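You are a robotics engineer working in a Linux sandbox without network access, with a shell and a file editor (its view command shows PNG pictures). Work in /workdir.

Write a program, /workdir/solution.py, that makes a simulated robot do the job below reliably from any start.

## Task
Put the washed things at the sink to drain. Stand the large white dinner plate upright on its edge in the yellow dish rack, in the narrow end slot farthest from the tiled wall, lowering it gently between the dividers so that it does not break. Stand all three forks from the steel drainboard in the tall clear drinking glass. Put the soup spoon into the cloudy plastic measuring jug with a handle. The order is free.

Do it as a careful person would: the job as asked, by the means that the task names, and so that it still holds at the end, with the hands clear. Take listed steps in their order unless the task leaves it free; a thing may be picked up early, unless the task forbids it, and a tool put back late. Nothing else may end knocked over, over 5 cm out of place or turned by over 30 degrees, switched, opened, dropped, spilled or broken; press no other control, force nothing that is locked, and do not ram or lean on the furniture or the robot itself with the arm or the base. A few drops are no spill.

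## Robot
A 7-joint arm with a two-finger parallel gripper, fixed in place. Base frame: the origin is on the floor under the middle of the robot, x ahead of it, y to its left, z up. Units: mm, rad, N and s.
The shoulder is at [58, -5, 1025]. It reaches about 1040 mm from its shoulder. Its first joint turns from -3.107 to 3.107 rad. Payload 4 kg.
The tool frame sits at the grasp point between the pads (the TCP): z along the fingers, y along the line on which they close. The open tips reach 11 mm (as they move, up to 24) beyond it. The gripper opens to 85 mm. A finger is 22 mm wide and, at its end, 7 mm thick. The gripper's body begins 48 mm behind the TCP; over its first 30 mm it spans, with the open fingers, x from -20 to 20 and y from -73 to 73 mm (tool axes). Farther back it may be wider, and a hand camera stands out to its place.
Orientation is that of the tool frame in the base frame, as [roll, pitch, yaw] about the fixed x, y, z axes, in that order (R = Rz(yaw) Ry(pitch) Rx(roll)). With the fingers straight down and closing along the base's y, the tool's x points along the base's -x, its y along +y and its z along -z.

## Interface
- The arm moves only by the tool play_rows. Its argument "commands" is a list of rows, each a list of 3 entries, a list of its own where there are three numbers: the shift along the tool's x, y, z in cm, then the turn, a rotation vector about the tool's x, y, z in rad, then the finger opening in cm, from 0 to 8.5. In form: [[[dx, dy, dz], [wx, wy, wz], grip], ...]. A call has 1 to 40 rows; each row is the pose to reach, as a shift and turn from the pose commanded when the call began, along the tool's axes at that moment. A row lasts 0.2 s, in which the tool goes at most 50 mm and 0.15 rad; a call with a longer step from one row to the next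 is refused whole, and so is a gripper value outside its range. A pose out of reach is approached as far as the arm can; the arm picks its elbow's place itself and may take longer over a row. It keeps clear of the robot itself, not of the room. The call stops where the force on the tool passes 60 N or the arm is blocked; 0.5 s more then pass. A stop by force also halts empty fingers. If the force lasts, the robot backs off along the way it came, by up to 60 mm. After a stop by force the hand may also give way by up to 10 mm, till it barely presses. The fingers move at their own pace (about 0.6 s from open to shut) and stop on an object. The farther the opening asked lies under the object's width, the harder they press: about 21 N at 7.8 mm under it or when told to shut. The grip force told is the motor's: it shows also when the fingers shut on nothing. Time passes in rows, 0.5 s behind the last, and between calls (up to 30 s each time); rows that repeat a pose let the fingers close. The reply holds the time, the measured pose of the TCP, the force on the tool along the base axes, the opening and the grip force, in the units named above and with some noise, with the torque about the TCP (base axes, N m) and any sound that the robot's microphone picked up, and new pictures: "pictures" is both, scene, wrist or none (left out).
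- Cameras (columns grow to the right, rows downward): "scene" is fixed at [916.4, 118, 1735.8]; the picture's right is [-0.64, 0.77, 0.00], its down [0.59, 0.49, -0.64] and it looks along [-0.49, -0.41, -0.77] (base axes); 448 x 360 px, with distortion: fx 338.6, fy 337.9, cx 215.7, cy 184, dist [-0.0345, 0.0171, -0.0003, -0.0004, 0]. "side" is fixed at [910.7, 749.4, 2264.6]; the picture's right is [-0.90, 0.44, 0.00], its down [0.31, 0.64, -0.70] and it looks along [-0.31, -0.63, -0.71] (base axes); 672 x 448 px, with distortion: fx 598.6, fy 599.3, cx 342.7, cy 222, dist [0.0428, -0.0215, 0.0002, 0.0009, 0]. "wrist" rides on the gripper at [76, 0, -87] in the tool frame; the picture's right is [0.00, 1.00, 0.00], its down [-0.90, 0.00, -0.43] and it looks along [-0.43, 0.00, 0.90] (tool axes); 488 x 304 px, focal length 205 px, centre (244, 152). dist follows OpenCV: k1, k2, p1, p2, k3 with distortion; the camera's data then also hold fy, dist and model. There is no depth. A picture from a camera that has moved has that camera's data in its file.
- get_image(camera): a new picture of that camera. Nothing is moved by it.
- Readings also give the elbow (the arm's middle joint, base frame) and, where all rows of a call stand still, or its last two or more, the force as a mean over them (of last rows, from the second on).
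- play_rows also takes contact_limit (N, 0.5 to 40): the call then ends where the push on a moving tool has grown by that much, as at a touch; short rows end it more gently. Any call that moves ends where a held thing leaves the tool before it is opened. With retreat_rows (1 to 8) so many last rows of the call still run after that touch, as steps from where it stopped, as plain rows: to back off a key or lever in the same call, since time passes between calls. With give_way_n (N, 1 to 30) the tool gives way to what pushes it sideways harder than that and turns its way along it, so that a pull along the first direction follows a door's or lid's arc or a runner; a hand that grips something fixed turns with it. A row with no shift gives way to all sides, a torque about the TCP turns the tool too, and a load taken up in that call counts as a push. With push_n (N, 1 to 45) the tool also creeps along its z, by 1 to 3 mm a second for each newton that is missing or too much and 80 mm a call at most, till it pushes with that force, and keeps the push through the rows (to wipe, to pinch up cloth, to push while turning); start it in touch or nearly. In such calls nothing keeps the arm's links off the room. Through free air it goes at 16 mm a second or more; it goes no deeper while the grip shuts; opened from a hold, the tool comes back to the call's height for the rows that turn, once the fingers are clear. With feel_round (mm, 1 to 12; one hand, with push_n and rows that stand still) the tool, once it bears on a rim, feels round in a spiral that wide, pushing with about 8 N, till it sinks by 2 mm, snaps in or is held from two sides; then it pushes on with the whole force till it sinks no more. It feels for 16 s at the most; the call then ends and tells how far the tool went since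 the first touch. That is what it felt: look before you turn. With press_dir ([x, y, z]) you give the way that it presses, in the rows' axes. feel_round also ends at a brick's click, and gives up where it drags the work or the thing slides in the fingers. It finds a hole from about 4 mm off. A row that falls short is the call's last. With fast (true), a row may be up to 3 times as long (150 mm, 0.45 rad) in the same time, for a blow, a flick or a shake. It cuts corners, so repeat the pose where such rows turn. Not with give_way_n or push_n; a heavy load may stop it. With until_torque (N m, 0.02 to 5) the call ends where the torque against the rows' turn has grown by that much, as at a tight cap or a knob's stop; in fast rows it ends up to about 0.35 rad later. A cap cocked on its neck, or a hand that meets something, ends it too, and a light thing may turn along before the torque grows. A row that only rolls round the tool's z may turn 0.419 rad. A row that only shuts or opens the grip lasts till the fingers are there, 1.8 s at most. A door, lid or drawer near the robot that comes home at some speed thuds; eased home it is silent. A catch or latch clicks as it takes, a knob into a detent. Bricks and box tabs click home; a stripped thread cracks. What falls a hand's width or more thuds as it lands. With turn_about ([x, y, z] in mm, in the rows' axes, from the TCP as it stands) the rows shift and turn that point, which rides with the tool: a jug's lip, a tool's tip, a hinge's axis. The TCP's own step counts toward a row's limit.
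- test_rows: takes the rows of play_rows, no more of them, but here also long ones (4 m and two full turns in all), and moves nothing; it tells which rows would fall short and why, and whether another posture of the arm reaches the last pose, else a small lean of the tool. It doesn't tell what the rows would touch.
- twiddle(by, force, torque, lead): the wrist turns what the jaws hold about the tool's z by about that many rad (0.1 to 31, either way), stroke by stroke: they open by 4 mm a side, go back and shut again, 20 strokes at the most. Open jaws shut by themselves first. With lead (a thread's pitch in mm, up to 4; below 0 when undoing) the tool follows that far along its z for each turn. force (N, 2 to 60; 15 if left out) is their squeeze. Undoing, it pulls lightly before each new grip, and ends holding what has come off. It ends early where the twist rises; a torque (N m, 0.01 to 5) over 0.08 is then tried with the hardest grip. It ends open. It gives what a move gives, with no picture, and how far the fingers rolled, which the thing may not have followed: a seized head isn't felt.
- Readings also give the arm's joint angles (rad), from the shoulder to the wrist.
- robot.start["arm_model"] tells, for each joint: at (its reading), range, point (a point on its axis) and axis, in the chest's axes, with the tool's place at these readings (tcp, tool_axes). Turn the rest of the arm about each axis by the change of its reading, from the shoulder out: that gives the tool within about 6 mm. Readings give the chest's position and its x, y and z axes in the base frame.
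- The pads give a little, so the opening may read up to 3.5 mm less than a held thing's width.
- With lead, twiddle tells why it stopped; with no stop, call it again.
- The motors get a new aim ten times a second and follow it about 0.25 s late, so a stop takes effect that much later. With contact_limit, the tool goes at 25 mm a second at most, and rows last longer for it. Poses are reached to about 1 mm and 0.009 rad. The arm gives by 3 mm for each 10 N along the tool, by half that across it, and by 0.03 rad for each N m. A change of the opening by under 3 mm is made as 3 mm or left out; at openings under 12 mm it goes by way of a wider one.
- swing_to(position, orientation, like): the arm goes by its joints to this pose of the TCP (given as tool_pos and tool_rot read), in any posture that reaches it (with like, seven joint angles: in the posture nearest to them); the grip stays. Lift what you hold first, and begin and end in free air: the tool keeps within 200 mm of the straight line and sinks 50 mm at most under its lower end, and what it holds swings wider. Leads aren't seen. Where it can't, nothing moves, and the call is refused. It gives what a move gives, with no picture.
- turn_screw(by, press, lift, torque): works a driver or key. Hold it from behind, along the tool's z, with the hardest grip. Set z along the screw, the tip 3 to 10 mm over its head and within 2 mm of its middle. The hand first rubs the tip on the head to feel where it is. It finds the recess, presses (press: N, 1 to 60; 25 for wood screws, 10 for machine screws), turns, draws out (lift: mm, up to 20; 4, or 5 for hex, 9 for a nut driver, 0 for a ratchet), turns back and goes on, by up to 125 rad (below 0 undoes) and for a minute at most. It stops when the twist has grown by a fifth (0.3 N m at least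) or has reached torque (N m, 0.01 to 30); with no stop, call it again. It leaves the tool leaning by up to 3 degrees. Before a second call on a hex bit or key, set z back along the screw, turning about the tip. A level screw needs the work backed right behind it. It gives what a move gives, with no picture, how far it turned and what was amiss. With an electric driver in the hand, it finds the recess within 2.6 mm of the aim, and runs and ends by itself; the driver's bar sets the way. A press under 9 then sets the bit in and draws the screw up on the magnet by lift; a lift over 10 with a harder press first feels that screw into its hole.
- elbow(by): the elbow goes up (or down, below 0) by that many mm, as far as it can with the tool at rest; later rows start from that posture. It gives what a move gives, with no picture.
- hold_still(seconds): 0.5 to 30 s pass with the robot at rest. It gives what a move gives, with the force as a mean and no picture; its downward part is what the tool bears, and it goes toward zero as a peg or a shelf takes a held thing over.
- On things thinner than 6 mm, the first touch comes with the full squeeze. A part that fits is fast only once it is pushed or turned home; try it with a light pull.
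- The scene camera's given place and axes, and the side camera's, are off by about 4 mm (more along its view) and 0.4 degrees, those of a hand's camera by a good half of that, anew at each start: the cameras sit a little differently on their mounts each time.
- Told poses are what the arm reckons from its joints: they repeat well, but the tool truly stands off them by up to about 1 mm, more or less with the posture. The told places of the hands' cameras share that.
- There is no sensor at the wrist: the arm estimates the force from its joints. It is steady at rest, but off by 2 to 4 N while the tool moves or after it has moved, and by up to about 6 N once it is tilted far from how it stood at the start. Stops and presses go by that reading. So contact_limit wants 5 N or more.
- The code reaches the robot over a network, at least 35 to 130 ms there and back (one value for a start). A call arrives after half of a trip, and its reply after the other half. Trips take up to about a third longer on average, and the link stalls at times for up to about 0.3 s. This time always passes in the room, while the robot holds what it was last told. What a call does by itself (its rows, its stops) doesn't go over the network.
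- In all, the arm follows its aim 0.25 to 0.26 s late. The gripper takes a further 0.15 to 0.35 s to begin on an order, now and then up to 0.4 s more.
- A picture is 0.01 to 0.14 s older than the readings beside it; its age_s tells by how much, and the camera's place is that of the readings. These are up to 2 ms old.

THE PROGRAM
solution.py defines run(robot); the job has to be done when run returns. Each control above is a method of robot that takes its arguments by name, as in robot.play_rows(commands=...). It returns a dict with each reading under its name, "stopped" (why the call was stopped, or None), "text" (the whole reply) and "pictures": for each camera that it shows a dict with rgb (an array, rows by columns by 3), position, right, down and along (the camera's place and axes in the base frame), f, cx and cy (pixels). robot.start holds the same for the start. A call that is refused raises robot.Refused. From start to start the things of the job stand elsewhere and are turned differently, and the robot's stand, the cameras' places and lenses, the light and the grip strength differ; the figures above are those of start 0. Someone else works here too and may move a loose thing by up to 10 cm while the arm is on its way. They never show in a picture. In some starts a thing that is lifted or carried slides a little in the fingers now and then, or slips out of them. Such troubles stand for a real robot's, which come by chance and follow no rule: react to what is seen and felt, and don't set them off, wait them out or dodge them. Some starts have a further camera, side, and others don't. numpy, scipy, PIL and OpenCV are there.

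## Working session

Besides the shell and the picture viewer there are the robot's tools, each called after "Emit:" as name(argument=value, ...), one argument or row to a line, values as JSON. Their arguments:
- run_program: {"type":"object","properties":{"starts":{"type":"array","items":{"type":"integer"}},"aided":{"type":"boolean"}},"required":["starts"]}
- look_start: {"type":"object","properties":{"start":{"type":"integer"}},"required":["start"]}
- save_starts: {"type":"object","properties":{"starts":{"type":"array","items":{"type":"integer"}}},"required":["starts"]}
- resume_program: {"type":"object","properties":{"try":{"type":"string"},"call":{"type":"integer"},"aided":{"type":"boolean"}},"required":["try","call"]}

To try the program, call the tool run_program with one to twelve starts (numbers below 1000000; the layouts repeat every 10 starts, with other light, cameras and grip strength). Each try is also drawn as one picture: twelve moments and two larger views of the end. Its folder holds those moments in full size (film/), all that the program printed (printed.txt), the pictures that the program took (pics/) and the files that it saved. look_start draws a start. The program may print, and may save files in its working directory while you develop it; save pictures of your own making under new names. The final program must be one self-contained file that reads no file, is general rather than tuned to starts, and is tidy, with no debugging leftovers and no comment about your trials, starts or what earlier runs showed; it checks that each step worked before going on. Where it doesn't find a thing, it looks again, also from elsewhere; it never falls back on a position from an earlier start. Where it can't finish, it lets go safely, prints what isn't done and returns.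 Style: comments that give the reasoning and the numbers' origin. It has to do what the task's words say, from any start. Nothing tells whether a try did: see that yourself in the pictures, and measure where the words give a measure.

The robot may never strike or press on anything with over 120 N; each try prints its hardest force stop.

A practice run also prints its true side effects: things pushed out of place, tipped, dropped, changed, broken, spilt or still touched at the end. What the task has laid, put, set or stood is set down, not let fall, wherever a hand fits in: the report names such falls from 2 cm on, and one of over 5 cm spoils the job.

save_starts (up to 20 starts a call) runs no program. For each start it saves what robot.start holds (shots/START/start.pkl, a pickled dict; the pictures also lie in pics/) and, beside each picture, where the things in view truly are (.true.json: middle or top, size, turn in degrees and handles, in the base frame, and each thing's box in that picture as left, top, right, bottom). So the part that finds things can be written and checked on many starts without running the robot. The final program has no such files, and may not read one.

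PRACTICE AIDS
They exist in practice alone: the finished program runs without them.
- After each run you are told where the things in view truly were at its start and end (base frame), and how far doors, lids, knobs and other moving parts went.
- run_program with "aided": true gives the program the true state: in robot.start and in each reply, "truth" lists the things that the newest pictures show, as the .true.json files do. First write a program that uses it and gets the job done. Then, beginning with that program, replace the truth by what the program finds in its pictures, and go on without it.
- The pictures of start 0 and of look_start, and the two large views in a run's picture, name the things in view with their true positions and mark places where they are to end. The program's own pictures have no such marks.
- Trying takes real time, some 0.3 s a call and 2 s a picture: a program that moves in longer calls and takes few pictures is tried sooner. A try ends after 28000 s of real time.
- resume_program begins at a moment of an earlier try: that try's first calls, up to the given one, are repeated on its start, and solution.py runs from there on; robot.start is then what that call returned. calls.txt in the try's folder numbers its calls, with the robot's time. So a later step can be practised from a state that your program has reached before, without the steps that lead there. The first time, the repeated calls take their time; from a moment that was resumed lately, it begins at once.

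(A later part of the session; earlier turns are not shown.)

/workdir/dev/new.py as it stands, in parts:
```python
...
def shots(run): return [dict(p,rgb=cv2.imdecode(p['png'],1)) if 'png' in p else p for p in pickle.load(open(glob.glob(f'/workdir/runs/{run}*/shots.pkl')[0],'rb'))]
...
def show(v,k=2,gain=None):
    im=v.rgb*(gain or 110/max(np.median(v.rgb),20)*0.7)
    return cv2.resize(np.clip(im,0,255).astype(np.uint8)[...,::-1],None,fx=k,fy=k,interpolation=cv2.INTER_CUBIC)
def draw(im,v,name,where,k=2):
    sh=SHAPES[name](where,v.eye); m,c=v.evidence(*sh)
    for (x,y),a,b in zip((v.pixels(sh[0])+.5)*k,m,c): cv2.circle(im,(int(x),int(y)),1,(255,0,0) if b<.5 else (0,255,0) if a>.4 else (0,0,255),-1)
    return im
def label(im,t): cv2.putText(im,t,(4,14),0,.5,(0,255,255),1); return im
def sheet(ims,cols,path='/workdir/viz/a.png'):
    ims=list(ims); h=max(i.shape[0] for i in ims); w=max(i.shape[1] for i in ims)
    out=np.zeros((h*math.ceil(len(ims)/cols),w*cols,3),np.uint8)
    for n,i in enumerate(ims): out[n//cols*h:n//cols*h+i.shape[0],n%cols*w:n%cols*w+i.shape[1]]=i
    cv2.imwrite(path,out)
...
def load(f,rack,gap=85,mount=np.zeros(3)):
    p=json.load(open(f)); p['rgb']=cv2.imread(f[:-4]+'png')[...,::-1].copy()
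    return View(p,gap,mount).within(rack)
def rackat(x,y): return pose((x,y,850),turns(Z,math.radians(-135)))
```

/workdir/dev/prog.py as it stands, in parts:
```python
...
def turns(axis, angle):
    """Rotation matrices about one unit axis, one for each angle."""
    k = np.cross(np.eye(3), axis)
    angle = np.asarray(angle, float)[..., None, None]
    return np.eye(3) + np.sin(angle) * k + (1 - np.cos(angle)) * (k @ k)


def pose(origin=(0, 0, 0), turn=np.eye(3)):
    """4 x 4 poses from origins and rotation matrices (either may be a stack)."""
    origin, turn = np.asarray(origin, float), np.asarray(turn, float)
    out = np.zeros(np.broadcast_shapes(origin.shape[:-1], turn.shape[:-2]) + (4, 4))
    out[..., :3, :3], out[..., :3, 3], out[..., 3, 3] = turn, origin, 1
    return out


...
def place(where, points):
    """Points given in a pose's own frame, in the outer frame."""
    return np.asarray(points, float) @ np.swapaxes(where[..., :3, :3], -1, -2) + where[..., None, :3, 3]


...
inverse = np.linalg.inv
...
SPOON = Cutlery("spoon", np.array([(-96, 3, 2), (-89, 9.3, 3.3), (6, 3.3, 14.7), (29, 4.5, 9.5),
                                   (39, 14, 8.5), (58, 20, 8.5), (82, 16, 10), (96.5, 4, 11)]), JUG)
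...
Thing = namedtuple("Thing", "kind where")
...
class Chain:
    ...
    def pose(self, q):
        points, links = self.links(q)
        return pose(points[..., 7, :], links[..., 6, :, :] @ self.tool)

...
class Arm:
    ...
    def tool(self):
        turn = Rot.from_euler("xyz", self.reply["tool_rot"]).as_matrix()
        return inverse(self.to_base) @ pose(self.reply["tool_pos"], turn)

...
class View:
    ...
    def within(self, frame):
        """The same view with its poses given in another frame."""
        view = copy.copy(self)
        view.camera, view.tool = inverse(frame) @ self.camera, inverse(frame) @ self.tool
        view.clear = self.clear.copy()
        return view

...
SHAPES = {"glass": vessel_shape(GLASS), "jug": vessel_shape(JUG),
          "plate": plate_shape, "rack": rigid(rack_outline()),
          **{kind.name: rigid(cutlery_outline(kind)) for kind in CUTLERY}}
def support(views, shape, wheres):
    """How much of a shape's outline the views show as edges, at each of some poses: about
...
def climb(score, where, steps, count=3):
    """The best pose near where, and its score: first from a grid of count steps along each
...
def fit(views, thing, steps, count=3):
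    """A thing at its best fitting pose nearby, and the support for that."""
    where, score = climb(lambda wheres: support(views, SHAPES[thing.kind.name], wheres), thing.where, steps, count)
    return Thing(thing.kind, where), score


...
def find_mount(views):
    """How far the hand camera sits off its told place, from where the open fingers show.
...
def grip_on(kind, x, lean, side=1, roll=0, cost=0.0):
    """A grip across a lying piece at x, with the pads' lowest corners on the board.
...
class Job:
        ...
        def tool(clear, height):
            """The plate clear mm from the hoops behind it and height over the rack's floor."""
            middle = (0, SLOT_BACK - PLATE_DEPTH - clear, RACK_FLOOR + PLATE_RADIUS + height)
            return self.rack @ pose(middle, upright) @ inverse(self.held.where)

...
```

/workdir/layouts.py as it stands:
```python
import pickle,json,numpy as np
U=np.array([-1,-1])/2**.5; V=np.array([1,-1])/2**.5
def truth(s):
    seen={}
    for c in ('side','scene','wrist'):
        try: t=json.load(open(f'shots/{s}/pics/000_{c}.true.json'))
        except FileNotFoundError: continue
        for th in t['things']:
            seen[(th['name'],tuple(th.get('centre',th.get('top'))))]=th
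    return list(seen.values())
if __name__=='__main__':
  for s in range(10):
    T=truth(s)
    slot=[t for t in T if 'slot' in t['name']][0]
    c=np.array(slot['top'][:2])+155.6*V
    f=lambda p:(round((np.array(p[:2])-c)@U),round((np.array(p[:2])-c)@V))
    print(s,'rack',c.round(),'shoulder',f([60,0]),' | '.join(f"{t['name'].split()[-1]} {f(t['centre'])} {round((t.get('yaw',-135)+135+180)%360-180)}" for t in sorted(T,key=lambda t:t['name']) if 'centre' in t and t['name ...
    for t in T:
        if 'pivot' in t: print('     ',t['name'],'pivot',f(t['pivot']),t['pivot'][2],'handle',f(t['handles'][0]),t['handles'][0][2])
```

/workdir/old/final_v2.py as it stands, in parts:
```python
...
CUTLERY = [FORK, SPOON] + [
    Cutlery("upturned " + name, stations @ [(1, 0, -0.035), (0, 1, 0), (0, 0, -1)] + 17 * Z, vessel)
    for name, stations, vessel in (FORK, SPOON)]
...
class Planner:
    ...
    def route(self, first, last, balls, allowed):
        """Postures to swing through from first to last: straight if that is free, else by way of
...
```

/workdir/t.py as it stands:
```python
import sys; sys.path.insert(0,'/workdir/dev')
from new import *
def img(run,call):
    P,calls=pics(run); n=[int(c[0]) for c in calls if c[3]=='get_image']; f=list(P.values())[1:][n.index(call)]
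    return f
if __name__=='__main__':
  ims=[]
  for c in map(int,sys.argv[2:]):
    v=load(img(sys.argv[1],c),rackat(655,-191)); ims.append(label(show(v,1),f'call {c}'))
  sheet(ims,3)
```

View /workdir/viz/a.png

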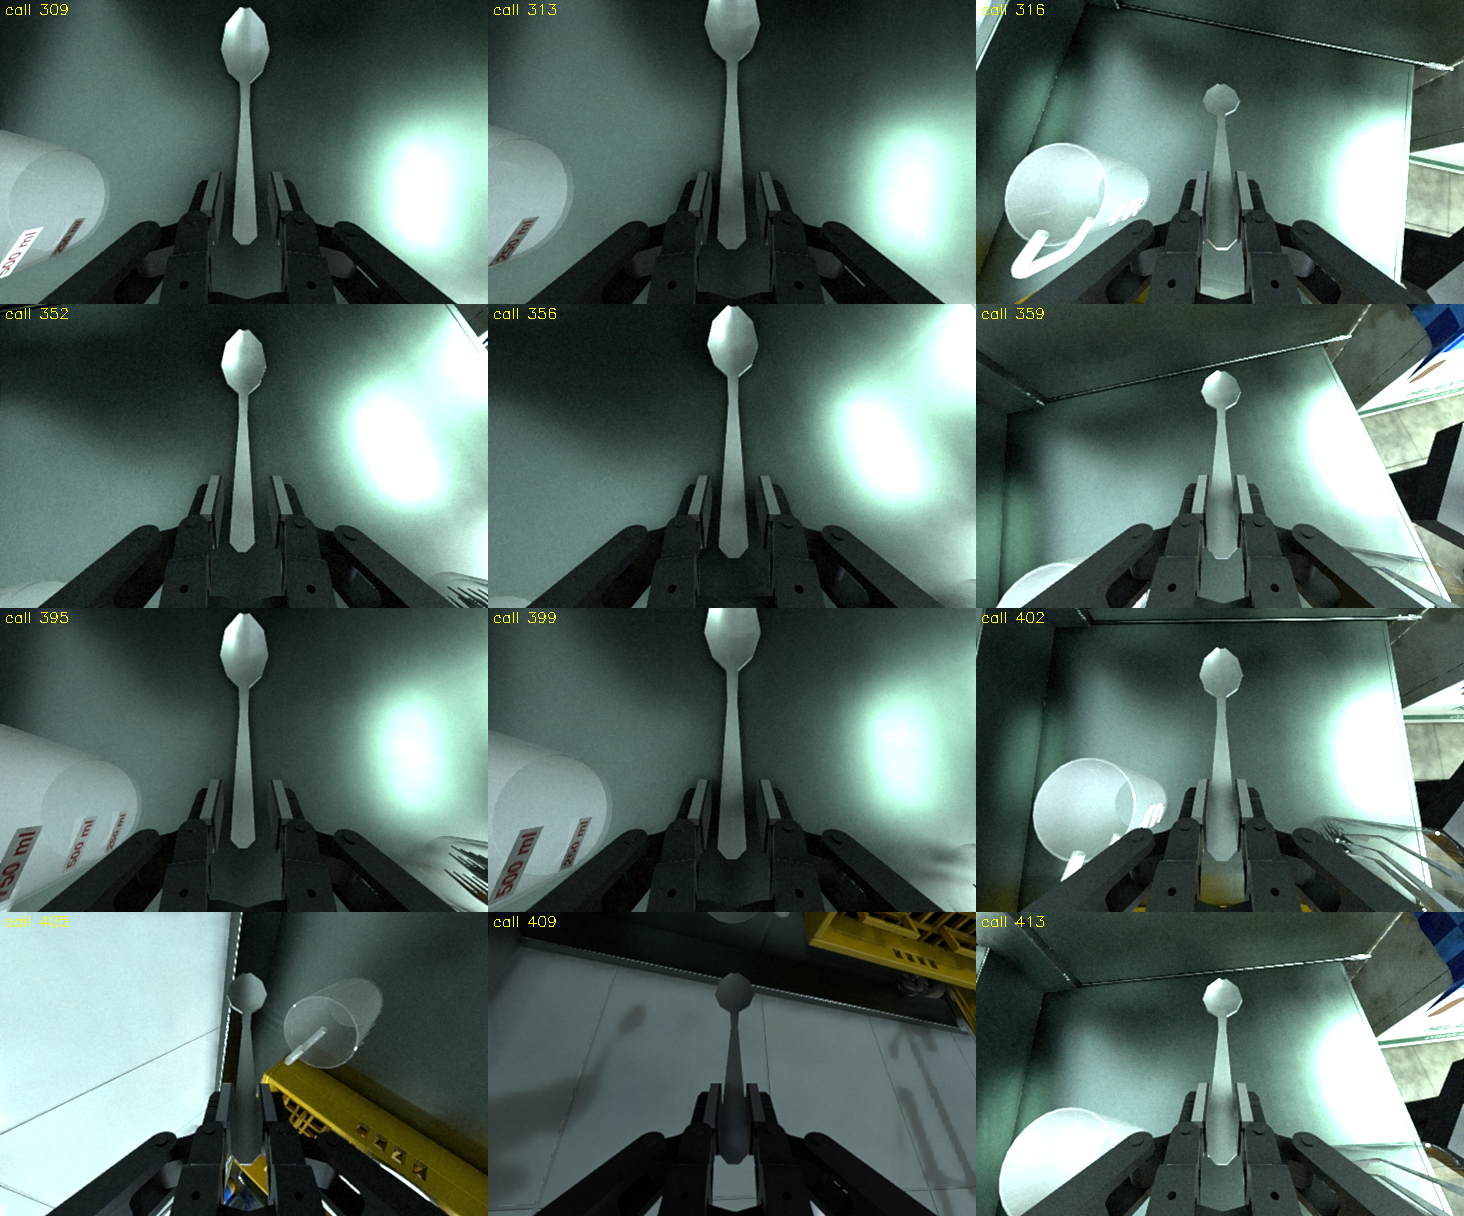

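```bash
cd /workdir && python t.py 024_start117 498 501 548 551 596 599 604 620 623 672 765 769 772 819 822; sed -n '596,630p' runs/024_start117/calls.txt | tr '\n' ';'; cat runs/024_start117/pics/$(ls runs/024_start117/pics | grep json | tail -1)
```

```text
596 1517.4 s get_image;597 1519.1 s play_rows;598 1523.2 s play_rows;599 1523.3 s get_image;600 1527.9 s swing_to;601 1530.9 s swing_to;602 1534.0 s swing_to;603 1537.0 s swing_to;604 1537.1 s get_image;605 1542.9 s swing_to;606 1549.9 s swing_to;607 1552.5 s swing_to;608 1554.6 s swing_to;609 1557.5 s swing_to;610 1559.8 s swing_to;611 1562.4 s swing_to;612 1565.7 s swing_to;613 1566.7 s swing_to;614 1569.1 s swing_to;615 1572.7 s swing_to;616 1575.5 s swing_to;617 1578.3 s swing_to;618 1580.5 s swing_to;619 1582.9 s swing_to;620 1583.0 s get_image;621 1606.2 s swing_to;622 1609.4 s swing_to;623 1609.5 s get_image;624 1616.7 s play_rows;625 1620.0 s play_rows;626 1621.2 s play_rows;627 1624.0 s play_rows;628 1625.7 s play_rows;629 1628.0 s swing_to;630 1628.2 s get_image;{"position": [409.5, -63.3, 1290.0], "right": [-0.6427, 0.5943, -0.4835], "down": [0.4625, 0.8041, 0.3735], "along": [0.6107, 0.0165, -0.7917], "f": 204.9, "cx": 244.0, "cy": 152.0, "age_s": 0.078}
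```

View /workdir/viz/a.png

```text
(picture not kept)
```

```bash
cd /workdir && cat src/40_view.py
```

```text
# --------------------------------------------------------------------------
# Pictures
# --------------------------------------------------------------------------

CAMERA = pose((76, 0, -87), axes((-0.43, 0, 0.9), Y))       # the hand camera in the tool's frame


def blur(image, sigma):
    return cv2.GaussianBlur(image, (0, 0), sigma)


def sample(image, pixels):
    """An image's values between its pixels; zero outside it."""
    flat = np.asarray(pixels, np.float32).reshape(-1, 2)
    rows = np.zeros((len(flat) // 1024 + 1, 1024, 2), np.float32)
    rows.reshape(-1, 2)[:len(flat)] = flat
    values = cv2.remap(image, rows, None, cv2.INTER_LINEAR).reshape((-1,) + image.shape[2:])
    return values[:len(flat)].reshape(pixels.shape[:-1] + image.shape[2:])


def edge_field(rgb):
    """For each pixel, how clear an edge it lies on and which way that runs.

    Steel and glass show now brighter and now darker than their ground, so the field
    holds the gradient with its angle doubled: a step either way and a thin line all
    count alike. It is scaled by the gradients nearby and by the grain, so that a faint
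    edge on a smooth ground counts nearly as much as a strong one."""
    image = blur(np.sqrt(rgb + 4), 0.6)
    across, down = (cv2.Scharr(image, -1, *order) for order in ((1, 0), (0, 1)))
    parts = np.stack([across ** 2 - down ** 2, 2 * across * down, across ** 2 + down ** 2], -1).sum(2)
    parts = blur(parts, 0.7)
    grain = np.percentile(parts[..., 2], 25)
    return 1.4 * parts[..., :2] / (parts[..., 2] + blur(parts[..., 2], 3) + 2 * grain + 1e-3)[..., None]


SLANTS = 16


def line_field(rgb):
    """For each of SLANTS directions and each pixel, how clear a faint line or step runs there.

    The glass's outline is often weaker than the grain. Filters drawn out along the line
    (4 pixels by 0.65) bring it out; a strong edge counts no more than a faint, sure one."""
    image = np.sqrt(rgb + 4).mean(2)
    y, x = np.mgrid[-12:13, -12:13]
    energies = []
    for cos, sin, _ in level(np.arange(SLANTS) * math.pi / SLANTS):
        along, across = (x * cos + y * sin) / 4, (y * cos - x * sin) / 0.65
        bell = np.exp(-(along ** 2 + across ** 2) / 2)
        kernels = across * bell, (across ** 2 - np.average(across ** 2, weights=bell)) * bell
        energies.append(sum(cv2.filter2D(image, -1, kernel / np.linalg.norm(kernel)) ** 2 for kernel in kernels))
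    field = np.array(energies)
    field /= field + 4 * np.median(field[:, ::3, ::3]) + 1e-6
    return 1.5 * (field - blur(field.mean(0), 4))


class View:
    """A picture with its camera's pose. For the hand camera, gap is the fingers' opening
    and mount the shift, in the tool's frame, from its told to its true place."""

    def __init__(self, picture, gap=None, mount=np.zeros(3)):
        self.picture, self.gap = picture, gap
        self.rgb = picture["rgb"].astype(np.float32)
        self.focal = np.array([picture["f"], picture.get("fy", picture["f"])])
        # Pixel k spans k to k + 1 in the told model, so its middle is half a pixel on.
        self.centre = np.array([picture["cx"], picture["cy"]]) - 0.5
        self.dist = picture.get("dist")
        self.camera = pose(picture["position"], axes(picture["along"], picture["right"]))
        self.tool = self.camera @ inverse(CAMERA)
        self.camera = shifted(self.camera, self.tool[:3, :3] @ mount)
        self.edges, self.lines = edge_field(self.rgb), line_field(self.rgb)
        self.clear = np.zeros(self.rgb.shape[:2], np.float32)       # 1 where nothing known hides the view
        self.clear[2:-2, 2:-2] = 1
        if gap is not None:
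            self.clear[-10:] = 0        # the palm
            for part, side in itertools.product(np.split(hand_balls(gap)[:FINGER_BALLS], [PAD_BALLS]), (-1, 1)):
                self.hide(carried(self.tool, part[side * part[:, 1] > 0]))

    def within(self, frame):
        """The same view with its poses given in another frame."""
        view = copy.copy(self)
        view.camera, view.tool = inverse(frame) @ self.camera, inverse(frame) @ self.tool
        view.clear = self.clear.copy()
        return view

    def without(self, *things):
        """The same view with all ruled out that these things (each as spheres) cover."""
        view = self.within(np.eye(4))
        for balls in things:
            view.hide(balls)
        return view

    @property
    def eye(self):
        return self.camera[:3, 3]

    @property
    def yellow(self):
        """The rack's colour has next to no blue in it, in any light."""
        red, green, blue = np.moveaxis(blur(self.rgb, 0.7), -1, 0)
        return (np.minimum(red, green) > 1.8 * blue + 10).astype(np.float32)

    def point(self, pixels, height):
        """Where pixels' rays meet a level plane."""
        rays = np.insert((pixels - self.centre) / self.focal, 2, 1, -1) @ self.camera[:3, :3].T
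        return self.eye + rays * (height - self.eye[2]) / rays[..., 2:]

    def pixels(self, points):
        own = (points - self.eye) @ self.camera[:3, :3]
        flat = own[..., :2] / np.maximum(own[..., 2:], 1e-3)
        if self.dist is not None:
            square = np.minimum((flat ** 2).sum(-1, keepdims=True), 2)
            flat = flat * (1 + square * (self.dist[0] + square * self.dist[1]))
        return np.clip(flat * self.focal + self.centre, -1e4, 1e4)

    def hide(self, balls):
        """Rule out the hull of these spheres."""
        around = level(np.arange(12) * math.pi / 6)
        rings = [ball[:3] + ball[3] * around @ axes(ball[:3] - self.eye, self.camera[:3, 0]).T
                 for ball in balls if (ball[:3] - self.eye) @ self.camera[:3, 2] > 2 * ball[3]]
        if rings:
            cv2.fillConvexPoly(self.clear, cv2.convexHull(np.round(self.pixels(np.vstack(rings))).astype(np.int32)), 0)

    def evidence(self, points, tangents, faint=False):
        """For points of an outline: how well an edge runs along it there, from -1 to 1
        (0 where it is hidden), and whether it is in view."""
        pixels = self.pixels(points)
        dx, dy = np.moveaxis(self.pixels(points + tangents) - pixels, -1, 0)
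        clear = sample(self.clear, pixels)
        if faint:
            height, width = self.clear.shape
            pixels[..., 1] += np.round(np.arctan2(dy, dx) * SLANTS / math.pi) % SLANTS * height
            return sample(self.lines.reshape(-1, width), pixels) * clear, clear
        edges = sample(self.edges, pixels)
        match = (edges[..., 0] * (dy ** 2 - dx ** 2) - edges[..., 1] * 2 * dx * dy) / (dx ** 2 + dy ** 2 + 1e-9)
        return match * clear, clear
```

```bash
cd /workdir && cat > t2.py <<'E'
from t import *
run='024_start117'; R=rackat(655,-191)
mount=find_mount([load(img(run,c),R) for c in (4,6)]); print('mount',mount)
def seatof(calllying):
    v=load(img(run,calllying),R,32,mount)
    lean=math.degrees(math.acos(-v.tool[2,2]))
    g=grip_on(SPOON,-60,lean)
    p,s=fit([v],Thing(SPOON,v.tool@inverse(g.tool)@pose(-1*Z)),(2,1,0,0,0,0.01),13)
    seat=g.tool.copy(); seat[[0,2],3]=(inverse(p.where)@v.tool)[[0,2],3]
    return Thing(SPOON,inverse(seat)),lean,s
def wide(view,thing):
    view=view.within(view.tool); pads=pose(12*Z); own=inverse(pads)@thing.where
    def score(w): return support([view],SHAPES[thing.kind.name],w@own)-0.0003*((w[...,:3,3]-12*Z)**2).sum(-1)
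    best=max((climb(score,pads@pose(turn=turns(Y,a)),(1.2,0,1.2,0,.02,0),17) for a in np.arange(-.9,.5,.3)),key=lambda r:r[1])
    w,s=climb(score,best[0],(0.8,0.6,0.8,0.012,0.008,0.012),5)
    return Thing(thing.kind,w@own),s,w
if __name__=='__main__':
  ims=[]
  for l,cs in ((313,[316,319]),(356,[359,362]),(399,[402,405,409,413]),(498,[501]),(548,[551]),(596,[599,604,620,623]),(669,[672]),(762,[765,769,772]),(816,[819,822])):
    th,lean,s=seatof(l); print(l,'lean',round(lean),'score',round(s,2),'tool in piece',place(inverse(th.where),[24*Z])[0].round(1))
    for c in cs:
        v=load(img(run,c),R,16.5,mount); t,s,w=wide(v,th)
        print('   ',c,f'{s:.2f} turn',np.degrees(Rot.from_matrix(w[:3,:3]).as_rotvec()).round(0),'shift',(w[:3,3]-12*Z).round(1),'tool',v.tool[:3,3].round(),v.tool[:3,2].round(2),'axis',(v.tool@t.where)[:3,0].round(2))
        ims.append(label(draw(show(v,2),v,'spoon',v.tool@t.where)[:,340:640],f'{c}'))
  sheet(ims[:12],6)
E
python t2.py
```

```text
mount [-1.76 -1.05  2.07]
313 lean 35 score 0.78 tool in piece [-55.    0.    7.1]
    316 0.64 turn [  0. -38.   1.] shift [1.8 0.1 8.9] tool [394.  21. 201.] [ 0.57  0.13 -0.81] axis [ 0.77  0.17 -0.62]
    319 0.62 turn [  1. -39.   1.] shift [1.7 0.4 9.1] tool [419.  17. 199.] [ 0.56 -0.14 -0.82] axis [ 0.76 -0.19 -0.63]
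356 lean 42 score 0.79 tool in piece [-53.9   0.    8.2]
    359 0.72 turn [  0. -23.   0.] shift [0.4 0.2 5.9] tool [417.  18. 201.] [ 0.65 -0.17 -0.74] axis [ 0.89 -0.23 -0.39]
    362 0.70 turn [  0. -28.   1.] shift [1.4 0.2 6.1] tool [366.  47. 200.] [ 0.67 -0.01 -0.74] axis [ 0.88 -0.01 -0.47]
399 lean 35 score 0.78 tool in piece [-53.7   0.    7. ]
    402 0.72 turn [  0. -20.   0.] shift [0.7 0.2 6.6] tool [367.  45. 201.] [ 0.57 -0.01 -0.82] axis [ 0.94 -0.01 -0.34]
    405 0.62 turn [ -1. -29.   0.] shift [2.1 0.1 8.7] tool [403. 142. 294.] [-0.34  0.58 -0.74] axis [ 0.12  0.66 -0.75]
    409 0.67 turn [ -2. -29.  -1.] shift [ 2.6 -0.1  7.7] tool [372. 157. 394.] [-0.17  0.61 -0.77] axis [-0.07  0.21 -0.97]
    413 0.70 turn [ -1. -31.   0.] shift [1.  0.2 8.2] tool [380.  31. 200.] [ 0.71 -0.09 -0.69] axis [ 0.93 -0.13 -0.33]
498 lean 42 score 0.79 tool in piece [-53.9   0.    8.1]
    501 0.72 turn [ -0. -23.  -0.] shift [0.5 0.2 6.1] tool [359.  35. 201.] [ 0.92  0.13 -0.37] axis [ 1.   -0.07  0.01]
548 lean 42 score 0.79 tool in piece [-53.9   0.    8.1]
    551 0.69 turn [  0. -29.  -0.] shift [1.9 0.1 6.1] tool [426.   2. 201.] [ 0.66 -0.13 -0.74] axis [ 0.86 -0.16 -0.48]
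596 lean 42 score 0.79 tool in piece [-53.5   0.    8.1]
    599 0.72 turn [  0. -17.   0.] shift [0.  0.2 5.1] tool [452.  22. 201.] [ 0.65 -0.16 -0.74] axis [ 0.93 -0.23 -0.3 ]
    604 0.73 turn [  0. -23.   0.] shift [0.5 0.1 6.6] tool [343.  35. 280.] [ 0.7   0.27 -0.66] axis [ 0.69  0.61 -0.39]
    620 0.66 turn [  0. -32.  -2.] shift [ 0.5 -0.1  3.4] tool [371. 158. 396.] [ 0.16  0.55 -0.82] axis [ 0.11  0.31 -0.94]
    623 0.74 turn [ -1. -34.  -3.] shift [ 0.9 -0.3  0.6] tool [ 509. -157.  200.] [-0.24  0.73 -0.64] axis [-0.29  0.85 -0.44]
669 lean 35 score 0.79 tool in piece [-56.7   0.    7. ]
    672 0.73 turn [ -1. -32.  -0.] shift [ 3.4 -0.1  6.5] tool [ 510. -163.  201.] [-0.18  0.55 -0.82] axis [-0.26  0.81 -0.53]
762 lean 42 score 0.76 tool in piece [-54.8   0.    8.1]
    765 0.66 turn [ -1. -22.  -2.] shift [ 3.  -0.4  4.1] tool [ 569. -120.  201.] [-0.02  0.67 -0.74] axis [-0.03  0.93 -0.37]
    769 0.76 turn [  0. -28.   0.] shift [2.3 0.1 6. ] tool [274. -14. 216.] [ 0.72  0.45 -0.54] axis [ 0.75  0.62 -0.24]
    772 0.72 turn [  1. -28.   1.] shift [1.8 0.4 6.5] tool [434.  34. 200.] [ 0.77  0.19 -0.61] axis [ 0.91  0.25 -0.31]
816 lean 35 score 0.78 tool in piece [-54.7   0.    7.1]
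    819 0.65 turn [  0. -27.   0.] shift [0.3 0.  7.3] tool [440.  33. 201.] [ 0.62  0.41 -0.67] axis [ 0.89  0.36 -0.27]
    822 0.75 turn [  1. -30.   1.] shift [3.1 0.2 6.3] tool [494. -18. 200.] [ 0.79 -0.19 -0.58] axis [ 0.83 -0.49 -0.27]
```

View /workdir/viz/a.png

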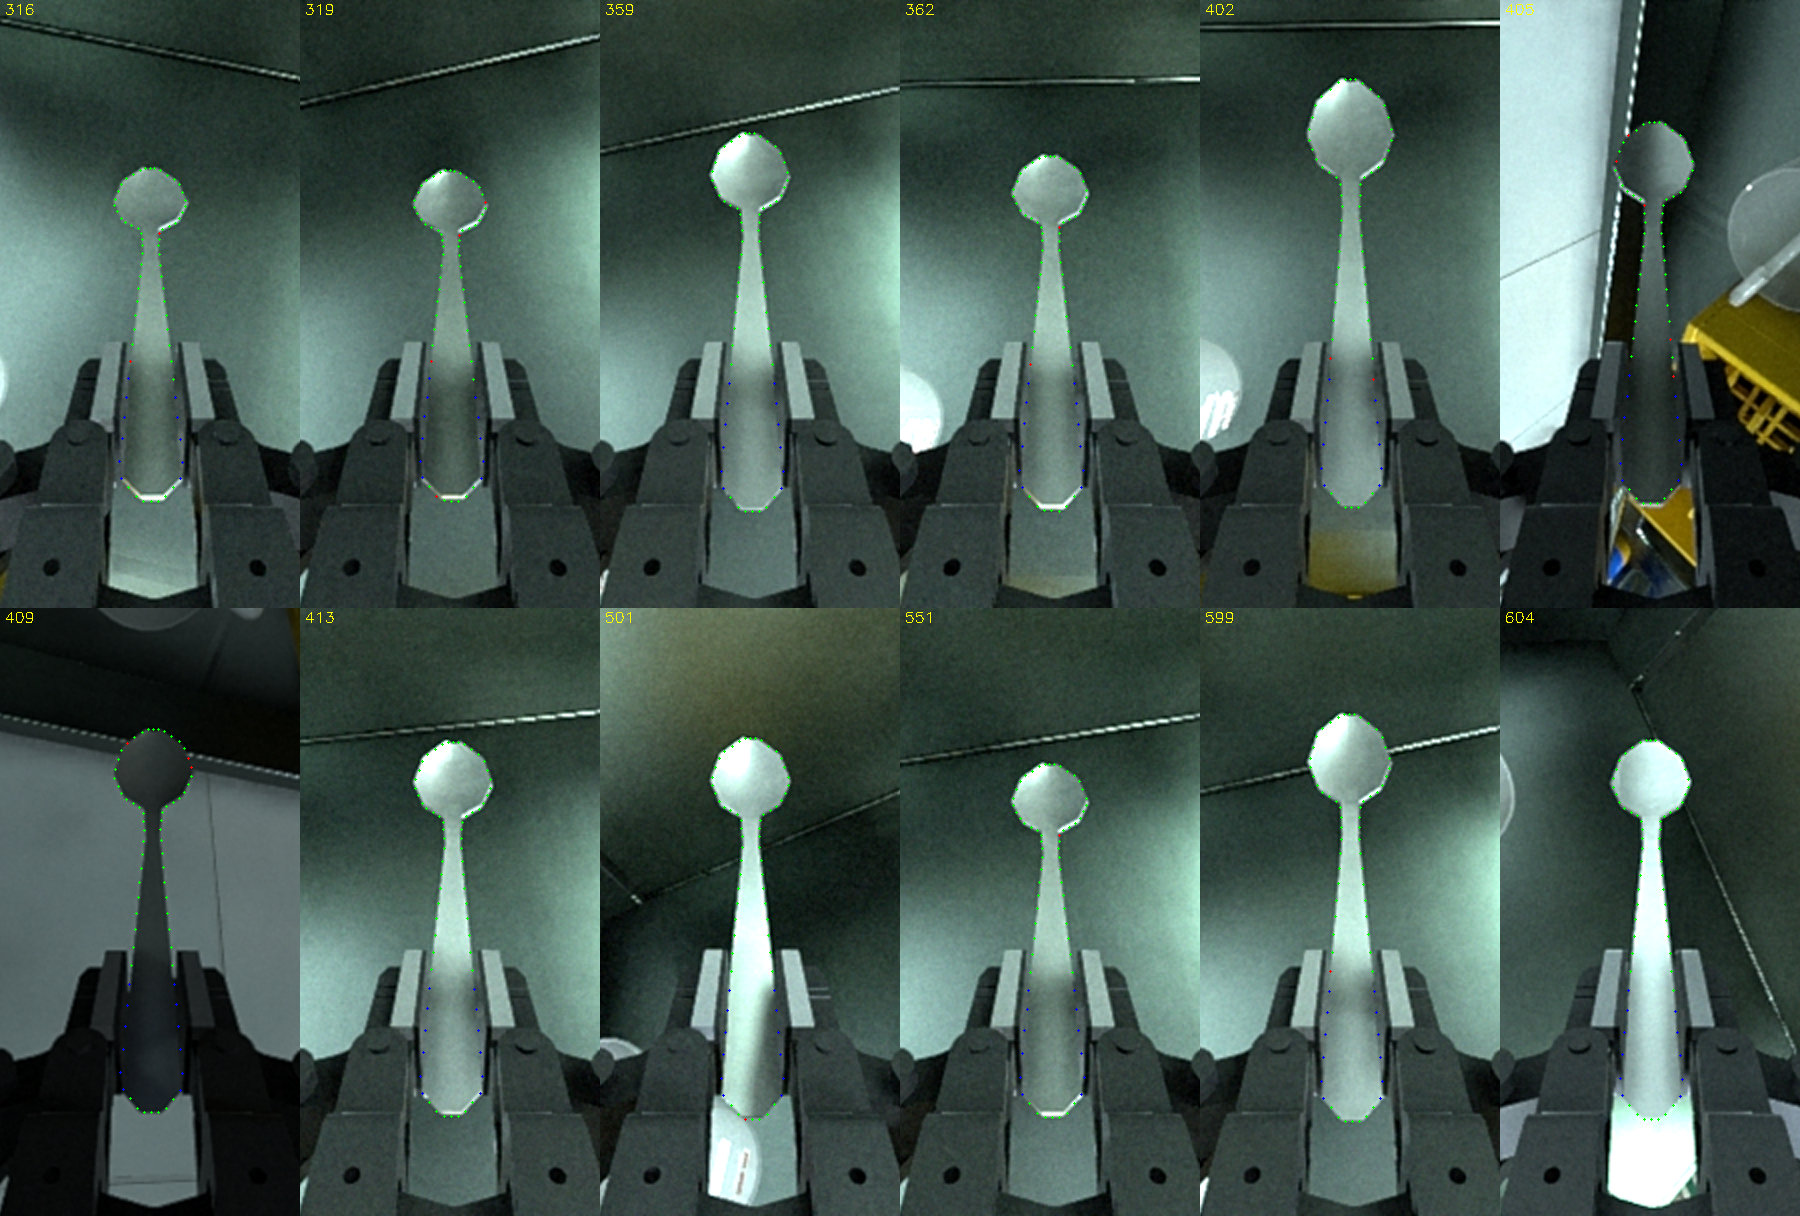

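```bash
cd /workdir && grep -l REFUSED runs/*/log.txt | head; for f in $(grep -l REFUSED runs/*/log.txt | tail -2); do d=$(dirname $f); grep REFUSED $f | cut -c1-160; tail -1 $f; tail -1 $d/calls.txt; done; python - <<'E'
import glob,numpy as np
for d in sorted(glob.glob('/workdir/runs/02[034]_*')):
    c=[l.split() for l in open(d+'/calls.txt')]
    t=np.diff([0]+[float(x[1]) for x in c])
    print(d[-12:],[(int(x[0]),round(dt,1)) for x,dt in zip(c,t) if x[3]=='swing_to' and dt<1.6], 'longest chain',max(len(s) for s in ''.join('s' if x[3]=='swing_to' else ' ' for x in c).split()))
E
grep -h "check_seat" runs/01[3469]*/log.txt | grep -E "fork|spoon" | awk '{for(i=1;i<=NF;i++) if($i=="slid") print ($0~/spoon/?"spoon":"fork"), $(i+1)}' | sort -k1,1 -k2,2n | uniq -c | awk '{printf "%s:%s x%s  ",$2,$3,$1}'; cat dev/fake.py
```

```text
runs/011_start40/log.txt
runs/011_start45/log.txt
runs/013_start59/log.txt
runs/014_start68/log.txt
runs/015_start0/log.txt
runs/016_start74/log.txt
runs/017_start7/log.txt
runs/019_start74/log.txt
[229 t563]  REFUSED it found no way there; nothing moved [-2.14  0.44 -0.47  2.05 -1.35  1.37 -1.56] [-2.34  0.74 -0.4   2.24 -1.57  1.45 -1.77]
[230 t563]  REFUSED it found no way there; nothing moved [-2.14  0.44 -0.47  2.05 -1.35  1.37 -1.56] [-2.05  0.69  0.    2.25 -1.62  1.71 -1.78]
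[231 t563]  REFUSED it found no way there; nothing moved [-2.14  0.44 -0.47  2.05 -1.35  1.37 -1.56] [-2.6   0.88 -0.8   2.23 -1.51  1.13 -1.77]
[300 t730] END pictures 84 cpu 190
297 729.9 s get_image
[120 t496] <genexpr>/advance/stow/enter/locate/peer REFUSED it found no way there; nothing moved [-1.07  0.16  0.11  1.87  1.95 -0.25 -0.88] [-0.86  0.18  0.08 
[121 t496] <genexpr>/advance/stow/enter/locate/peer REFUSED it found no way there; nothing moved [-1.07  0.16  0.11  1.87  1.95 -0.25 -0.88] [-0.92  0.2  -0.02 
[122 t496] <genexpr>/advance/stow/enter/locate/peer REFUSED it found no way there; nothing moved [-1.07  0.16  0.11  1.87  1.95 -0.25 -0.88] [-0.56  0.11  0.1  
[217 t761] <genexpr>/advance/stow/enter REFUSED it found no way there; nothing moved [-0.78 -0.04  0.11  1.57  1.08  0.02 -2.03] [-1.43  0.06 -0.12  1.13  1.25 
[218 t761] <genexpr>/advance/stow/enter REFUSED it found no way there; nothing moved [-0.78 -0.04  0.11  1.57  1.08  0.02 -2.03] [-0.73  0.07  0.03  1.44  0.29 
[288 t919] END pictures 80
365 918.8 s get_image
020_start100 [(59, np.float64(1.6)), (71, np.float64(1.3)), (186, np.float64(1.3))] longest chain 5
020_start101 [(47, np.float64(1.4)), (55, np.float64(1.3)), (240, np.float64(1.5)), (281, np.float64(1.4)), (358, np.float64(1.5)), (365, np.float64(1.2)), (456, np.float64(1.3))] longest chain 5
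020_start102 [(324, np.float64(1.3)), (588, np.float64(1.5)), (873, np.float64(1.4)), (894, np.float64(1.6))] longest chain 5
020_start103 [(51, np.float64(1.2)), (64, np.float64(1.1)), (125, np.float64(1.1)), (199, np.float64(1.5)), (206, np.float64(1.5)), (357, np.float64(1.5)), (386, np.float64(1.3)), (396, np.float64(1.5))] longest chain 4
020_start104 [(169, np.float64(1.3))] longest chain 5
023_start105 [(63, np.float64(1.4)), (121, np.float64(1.6)), (187, np.float64(1.2)), (211, np.float64(1.6)), (240, np.float64(1.6)), (289, np.float64(1.5))] longest chain 5
023_start106 [(131, np.float64(1.6)), (159, np.float64(1.6)), (172, np.float64(1.5))] longest chain 4
023_start107 [(169, np.float64(1.6)), (192, np.float64(1.1)), (229, np.float64(1.5)), (241, np.float64(1.4))] longest chain 6
023_start108 [(185, np.float64(1.0))] longest chain 5
023_start109 [(130, np.float64(1.2))] longest chain 5
024_start110 [(55, np.float64(1.4)), (69, np.float64(1.2)), (220, np.float64(1.6)), (288, np.float64(1.2)), (295, np.float64(1.0))] longest chain 6
024_start111 [(49, np.float64(1.2)), (165, np.float64(1.5)), (211, np.float64(1.5))] longest chain 5
024_start112 [(98, np.float64(1.5)), (179, np.float64(1.3))] longest chain 5
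024_start113 [(122, np.float64(1.1)), (136, np.float64(1.5)), (153, np.float64(1.3))] longest chain 4
024_start114 [(199, np.float64(1.5))] longest chain 5
024_start115 [(70, np.float64(1.2)), (152, np.float64(1.6)), (259, np.float64(1.5))] longest chain 4
024_start116 [] longest chain 5
024_start117 [(32, np.float64(1.6)), (86, np.float64(1.4)), (165, np.float64(1.1)), (237, np.float64(1.2)), (318, np.float64(1.5)), (412, np.float64(1.5)), (532, np.float64(1.4)), (553, np.float64(1.3)), (588, np.float64(1.5)), (613, np.float64(1.0)), (674, np.float64(1.4)), (771, np.float64(1.4))] longest chain 15
024_start118 [(148, np.float64(1.2))] longest chain 6
024_start119 [(81, np.float64(0.9)), (159, np.float64(1.4)), (279, np.float64(1.3))] longest chain 6
024_start120 [] longest chain 6
024_start121 [(55, np.float64(1.5)), (155, np.float64(1.3)), (200, np.float64(1.4)), (248, np.float64(1.2))] longest chain 4
fork:0 x11  fork:1 x39  fork:2 x28  fork:3 x26  fork:4 x15  fork:5 x5  fork:6 x6  fork:7 x3  fork:8 x4  fork:10 x1  fork:15 x1  fork:16 x1  fork:17 x3  fork:18 x1  fork:21 x3  fork:22 x1  fork:25 x1  fork:27 x1  fork:29 x1  fork:30 x1  fork:35 x1  fork:36 x1  spoon:0 x13  spoon:1 x19  spoon:2 x11  spoon:3 x4  spoon:4 x1  spoon:5 x1  spoon:9 x1  spoon:12 x2  spoon:15 x1  spoon:33 x1  spoon:34 x1  """A kinematic stand-in for the robot, to catch plain errors offline."""
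import sys,pickle,copy,numpy as np,math
sys.path.insert(0,'/workdir')
import solution as S
from layouts import truth
from scipy.spatial.transform import Rotation as Rot
class Fake:
    class Refused(Exception): pass
    def __init__(s,n):
        s.start=pickle.load(open(f'/workdir/shots/{n}/start.pkl','rb')); s.T=copy.deepcopy(truth(n)); s.start['truth']=s.T
        s.chain=S.Chain(s.start,np.eye(4)); s.q=np.array(s.start['joint angles']); s.tool=S.pose(s.start['tool_pos'],Rot.from_euler('xyz',s.start['tool_rot']).as_matrix())
        s.gap=85; s.t=0; s.held=None; s.F=0
    def reply(s,stop=None):
        if s.held:
            t,rel=s.held; w=s.tool@rel; t['centre']=w[:3,3].tolist(); t['yaw']=math.degrees(math.atan2(w[1,0],w[0,0]))
        return {'time':s.t,'tool_pos':s.tool[:3,3].tolist(),'tool_rot':Rot.from_matrix(s.tool[:3,:3]).as_euler('xyz').tolist(),'joint angles':s.q.tolist(),'finger_gap':s.gap,'contact_force':[0,0,s.F],'stopped':stop,'text':'','grip_force':0}
    def play_rows(s,commands,**o):
        first=s.tool; stop=None
        for d,w,g in commands:
            s.tool=first@S.pose(np.array(d)*10,Rot.from_rotvec(w).as_matrix()); s.t+=.2
            low=S.place(s.tool,[(a*11,b*(s.gap/2+7),S.finger_tip(s.gap)) for a in(1,-1) for b in (1,-1)])[:,2].min()
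            if s.gap==0 and len(commands)>15 and low<862 and o.get('contact_limit')==5: stop='touch'; break
            if low<850 and 'contact_limit' in o: stop='touch'; break
        q,sp=s.chain.solve(s.tool,s.q[2],np.sign(s.q[5])); assert sp>0,(q,sp); s.q=q
        if g==0 and not s.held and (s.tool[2,3]>1010 or s.gap==0):
            s.gap=0
            d=s.tool[:3,3]-first[:3,3]
            if 'push_n' in o:
                t=min((t for t in s.T if 'fork' in t['name'] or 'spoon' in t['name']),key=lambda t:s.dist(t,first)); t['centre']=(t['centre']+d*(1,1,0)).tolist(); print('RAKED',d.round())
        elif g==0 and not s.held:
            t=min((t for t in s.T if any(k in t['name'] for k in('fork','spoon','plate'))),key=lambda t:s.dist(t,s.tool) if 'plate' not in t['name'] else abs(np.linalg.norm(t['centre']-s.tool[:3,3])-114)*3+30)
            rel=S.inverse(s.tool)@S.pose(t['centre'],S.turns(S.Z,math.radians(t['yaw']))); s.held=(t,rel)
            s.gap=5 if 'plate' in t['name'] else 2*S.profile(S.FORK,S.inverse(rel)[0,3])[0]
        elif g>0:
            if s.held and s.held[0]['centre'][2]<875: s.held[0]['centre'][2]=857
            s.held=None; s.gap=g*10
        s.F=5 if s.held and 'plate' in s.held[0]['name'] and s.tool[2,3]<1095 else 0
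        return s.reply(stop)
    def dist(s,t,tool):
        d=90*S.level(math.radians(t['yaw'])); return S.rod(t['centre']-d,t['centre']+d,0)(S.place(tool,[22*S.Z]))[0]
    def hold_still(s,seconds): return s.reply()
    def swing_to(s,position,orientation,like):
        s.t+=np.abs(s.q-like).max()/.33; s.q=np.array(like); s.tool=S.pose(position,Rot.from_euler('xyz',orientation).as_matrix()); return s.reply()
    def get_image(s,camera):
        p=dict(s.start['pictures']['wrist']); c=s.tool@S.CAMERA; p.update(position=c[:3,3],right=c[:3,0],down=c[:3,1],along=c[:3,2])
        return {'pictures':{camera:p},'truth':copy.deepcopy(s.T)}
if __name__=='__main__':
    import os; os.chdir('/workdir'); f=Fake(int(sys.argv[1])); os.makedirs(f'/tmp/f{sys.argv[1]}',exist_ok=True); os.chdir(f'/tmp/f{sys.argv[1]}'); S.run(f); os.remove('shots.pkl')
```

```bash
cd /workdir && cat dev/sub.py
cat > t3.py <<'E'
from t import *
import time
def new(view,thing,pivot=(-11,0,15),k=0.003):
    view=view.within(view.tool); pads=pose(pivot); own=inverse(pads)@thing.where
    def score(w): return support([view],SHAPES[thing.kind.name],w@own)-k*((w[...,:3,3]-pivot)**2).sum(-1)
    best=max((climb(score,pads@pose(turn=turns(Y,a)),(1.2,0,1.2,0,.02,0),13) for a in (-.75,-.5,-.25,0,.25)),key=lambda r:r[1])
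    w,s=climb(score,best[0],(0.8,0.6,0.8,0.012,0.008,0.012),5)
    return Thing(thing.kind,w@own),s
K={k.name:k for k in CUTLERY}
rows=[]
for d in sorted(glob.glob('runs/01[3469]_*')+glob.glob('runs/022*')):
    if not os.path.exists(d+'/shots.pkl'): continue
    for p in pickle.load(open(d+'/shots.pkl','rb')):
        if p['tag'].endswith('check_seat') and p.get('held') and p['held'][0]!='plate' and p.get('truth'):
            p['rgb']=cv2.imdecode(p['png'],1) if 'png' in p else p['rgb']; v=view(p); th=Thing(K[p['held'][0]],p['held'][1])
            T=[t for t in p['truth'] if th.kind.name.split()[-1] in t['name'] and 'centre' in t]
            if not T: continue
            out=[]
            for f in (refit_held,new):
                t,s=f(v,th); w=p['to_base']@v.tool@t.where; mid=place(w,[(0,0,7.4)])[0]
                tr=min(T,key=lambda x:np.linalg.norm(x['centre']-mid)); tilt=math.degrees(math.acos(w[2,2]))
                out+=[s,np.linalg.norm(tr['centre']-mid),tilt-tr['tilt']]
            turn=math.degrees(Rot.from_matrix(t.where[:3,:3]@th.where[:3,:3].T).as_rotvec()[1])
            rows.append(out+[turn])
            if abs(turn)>4 or max(out[1],out[4])>3.5 or min(out[0],out[3])<.4: print(d[5:],p['call'],th.kind.name,np.round(out,2),round(turn))
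r=np.array(rows); print(len(r)); print('median',np.median(abs(r),0)); print('p95',np.percentile(abs(r),95,axis=0)); print('min',r.min(0))
E
time python t3.py
```

```text
def sub(f,a,b):
    f='/workdir/src/'+f; s=open(f).read(); assert s.count(a)==1,(f,a,s.count(a)); open(f,'w').write(s.replace(a,b))
016_start70 121 fork [ 0.61  1.04 -0.54  0.62  0.83 -0.66] -10
016_start72 53 fork [ 0.59  1.47 -1.39  0.59  1.35 -1.38] -6
016_start72 153 fork [0.53 1.45 1.53 0.46 6.27 4.11] -14
019_start74 253 spoon [0.66 2.62 0.51 0.65 2.7  0.16] -4
022_start102 92 upturned fork [   0.59    1.62 -168.92    0.59    1.62 -169.03] -5
99
median [0.6  1.29 0.79 0.6  1.26 0.79 0.57]
p95 [0.72 2.61 2.34 0.71 2.67 2.32 3.14]
min [   0.4     0.3  -174.96    0.4     0.36 -175.27  -13.77]
real	2m22.731s
user	2m11.206s
sys	0m15.700s
```

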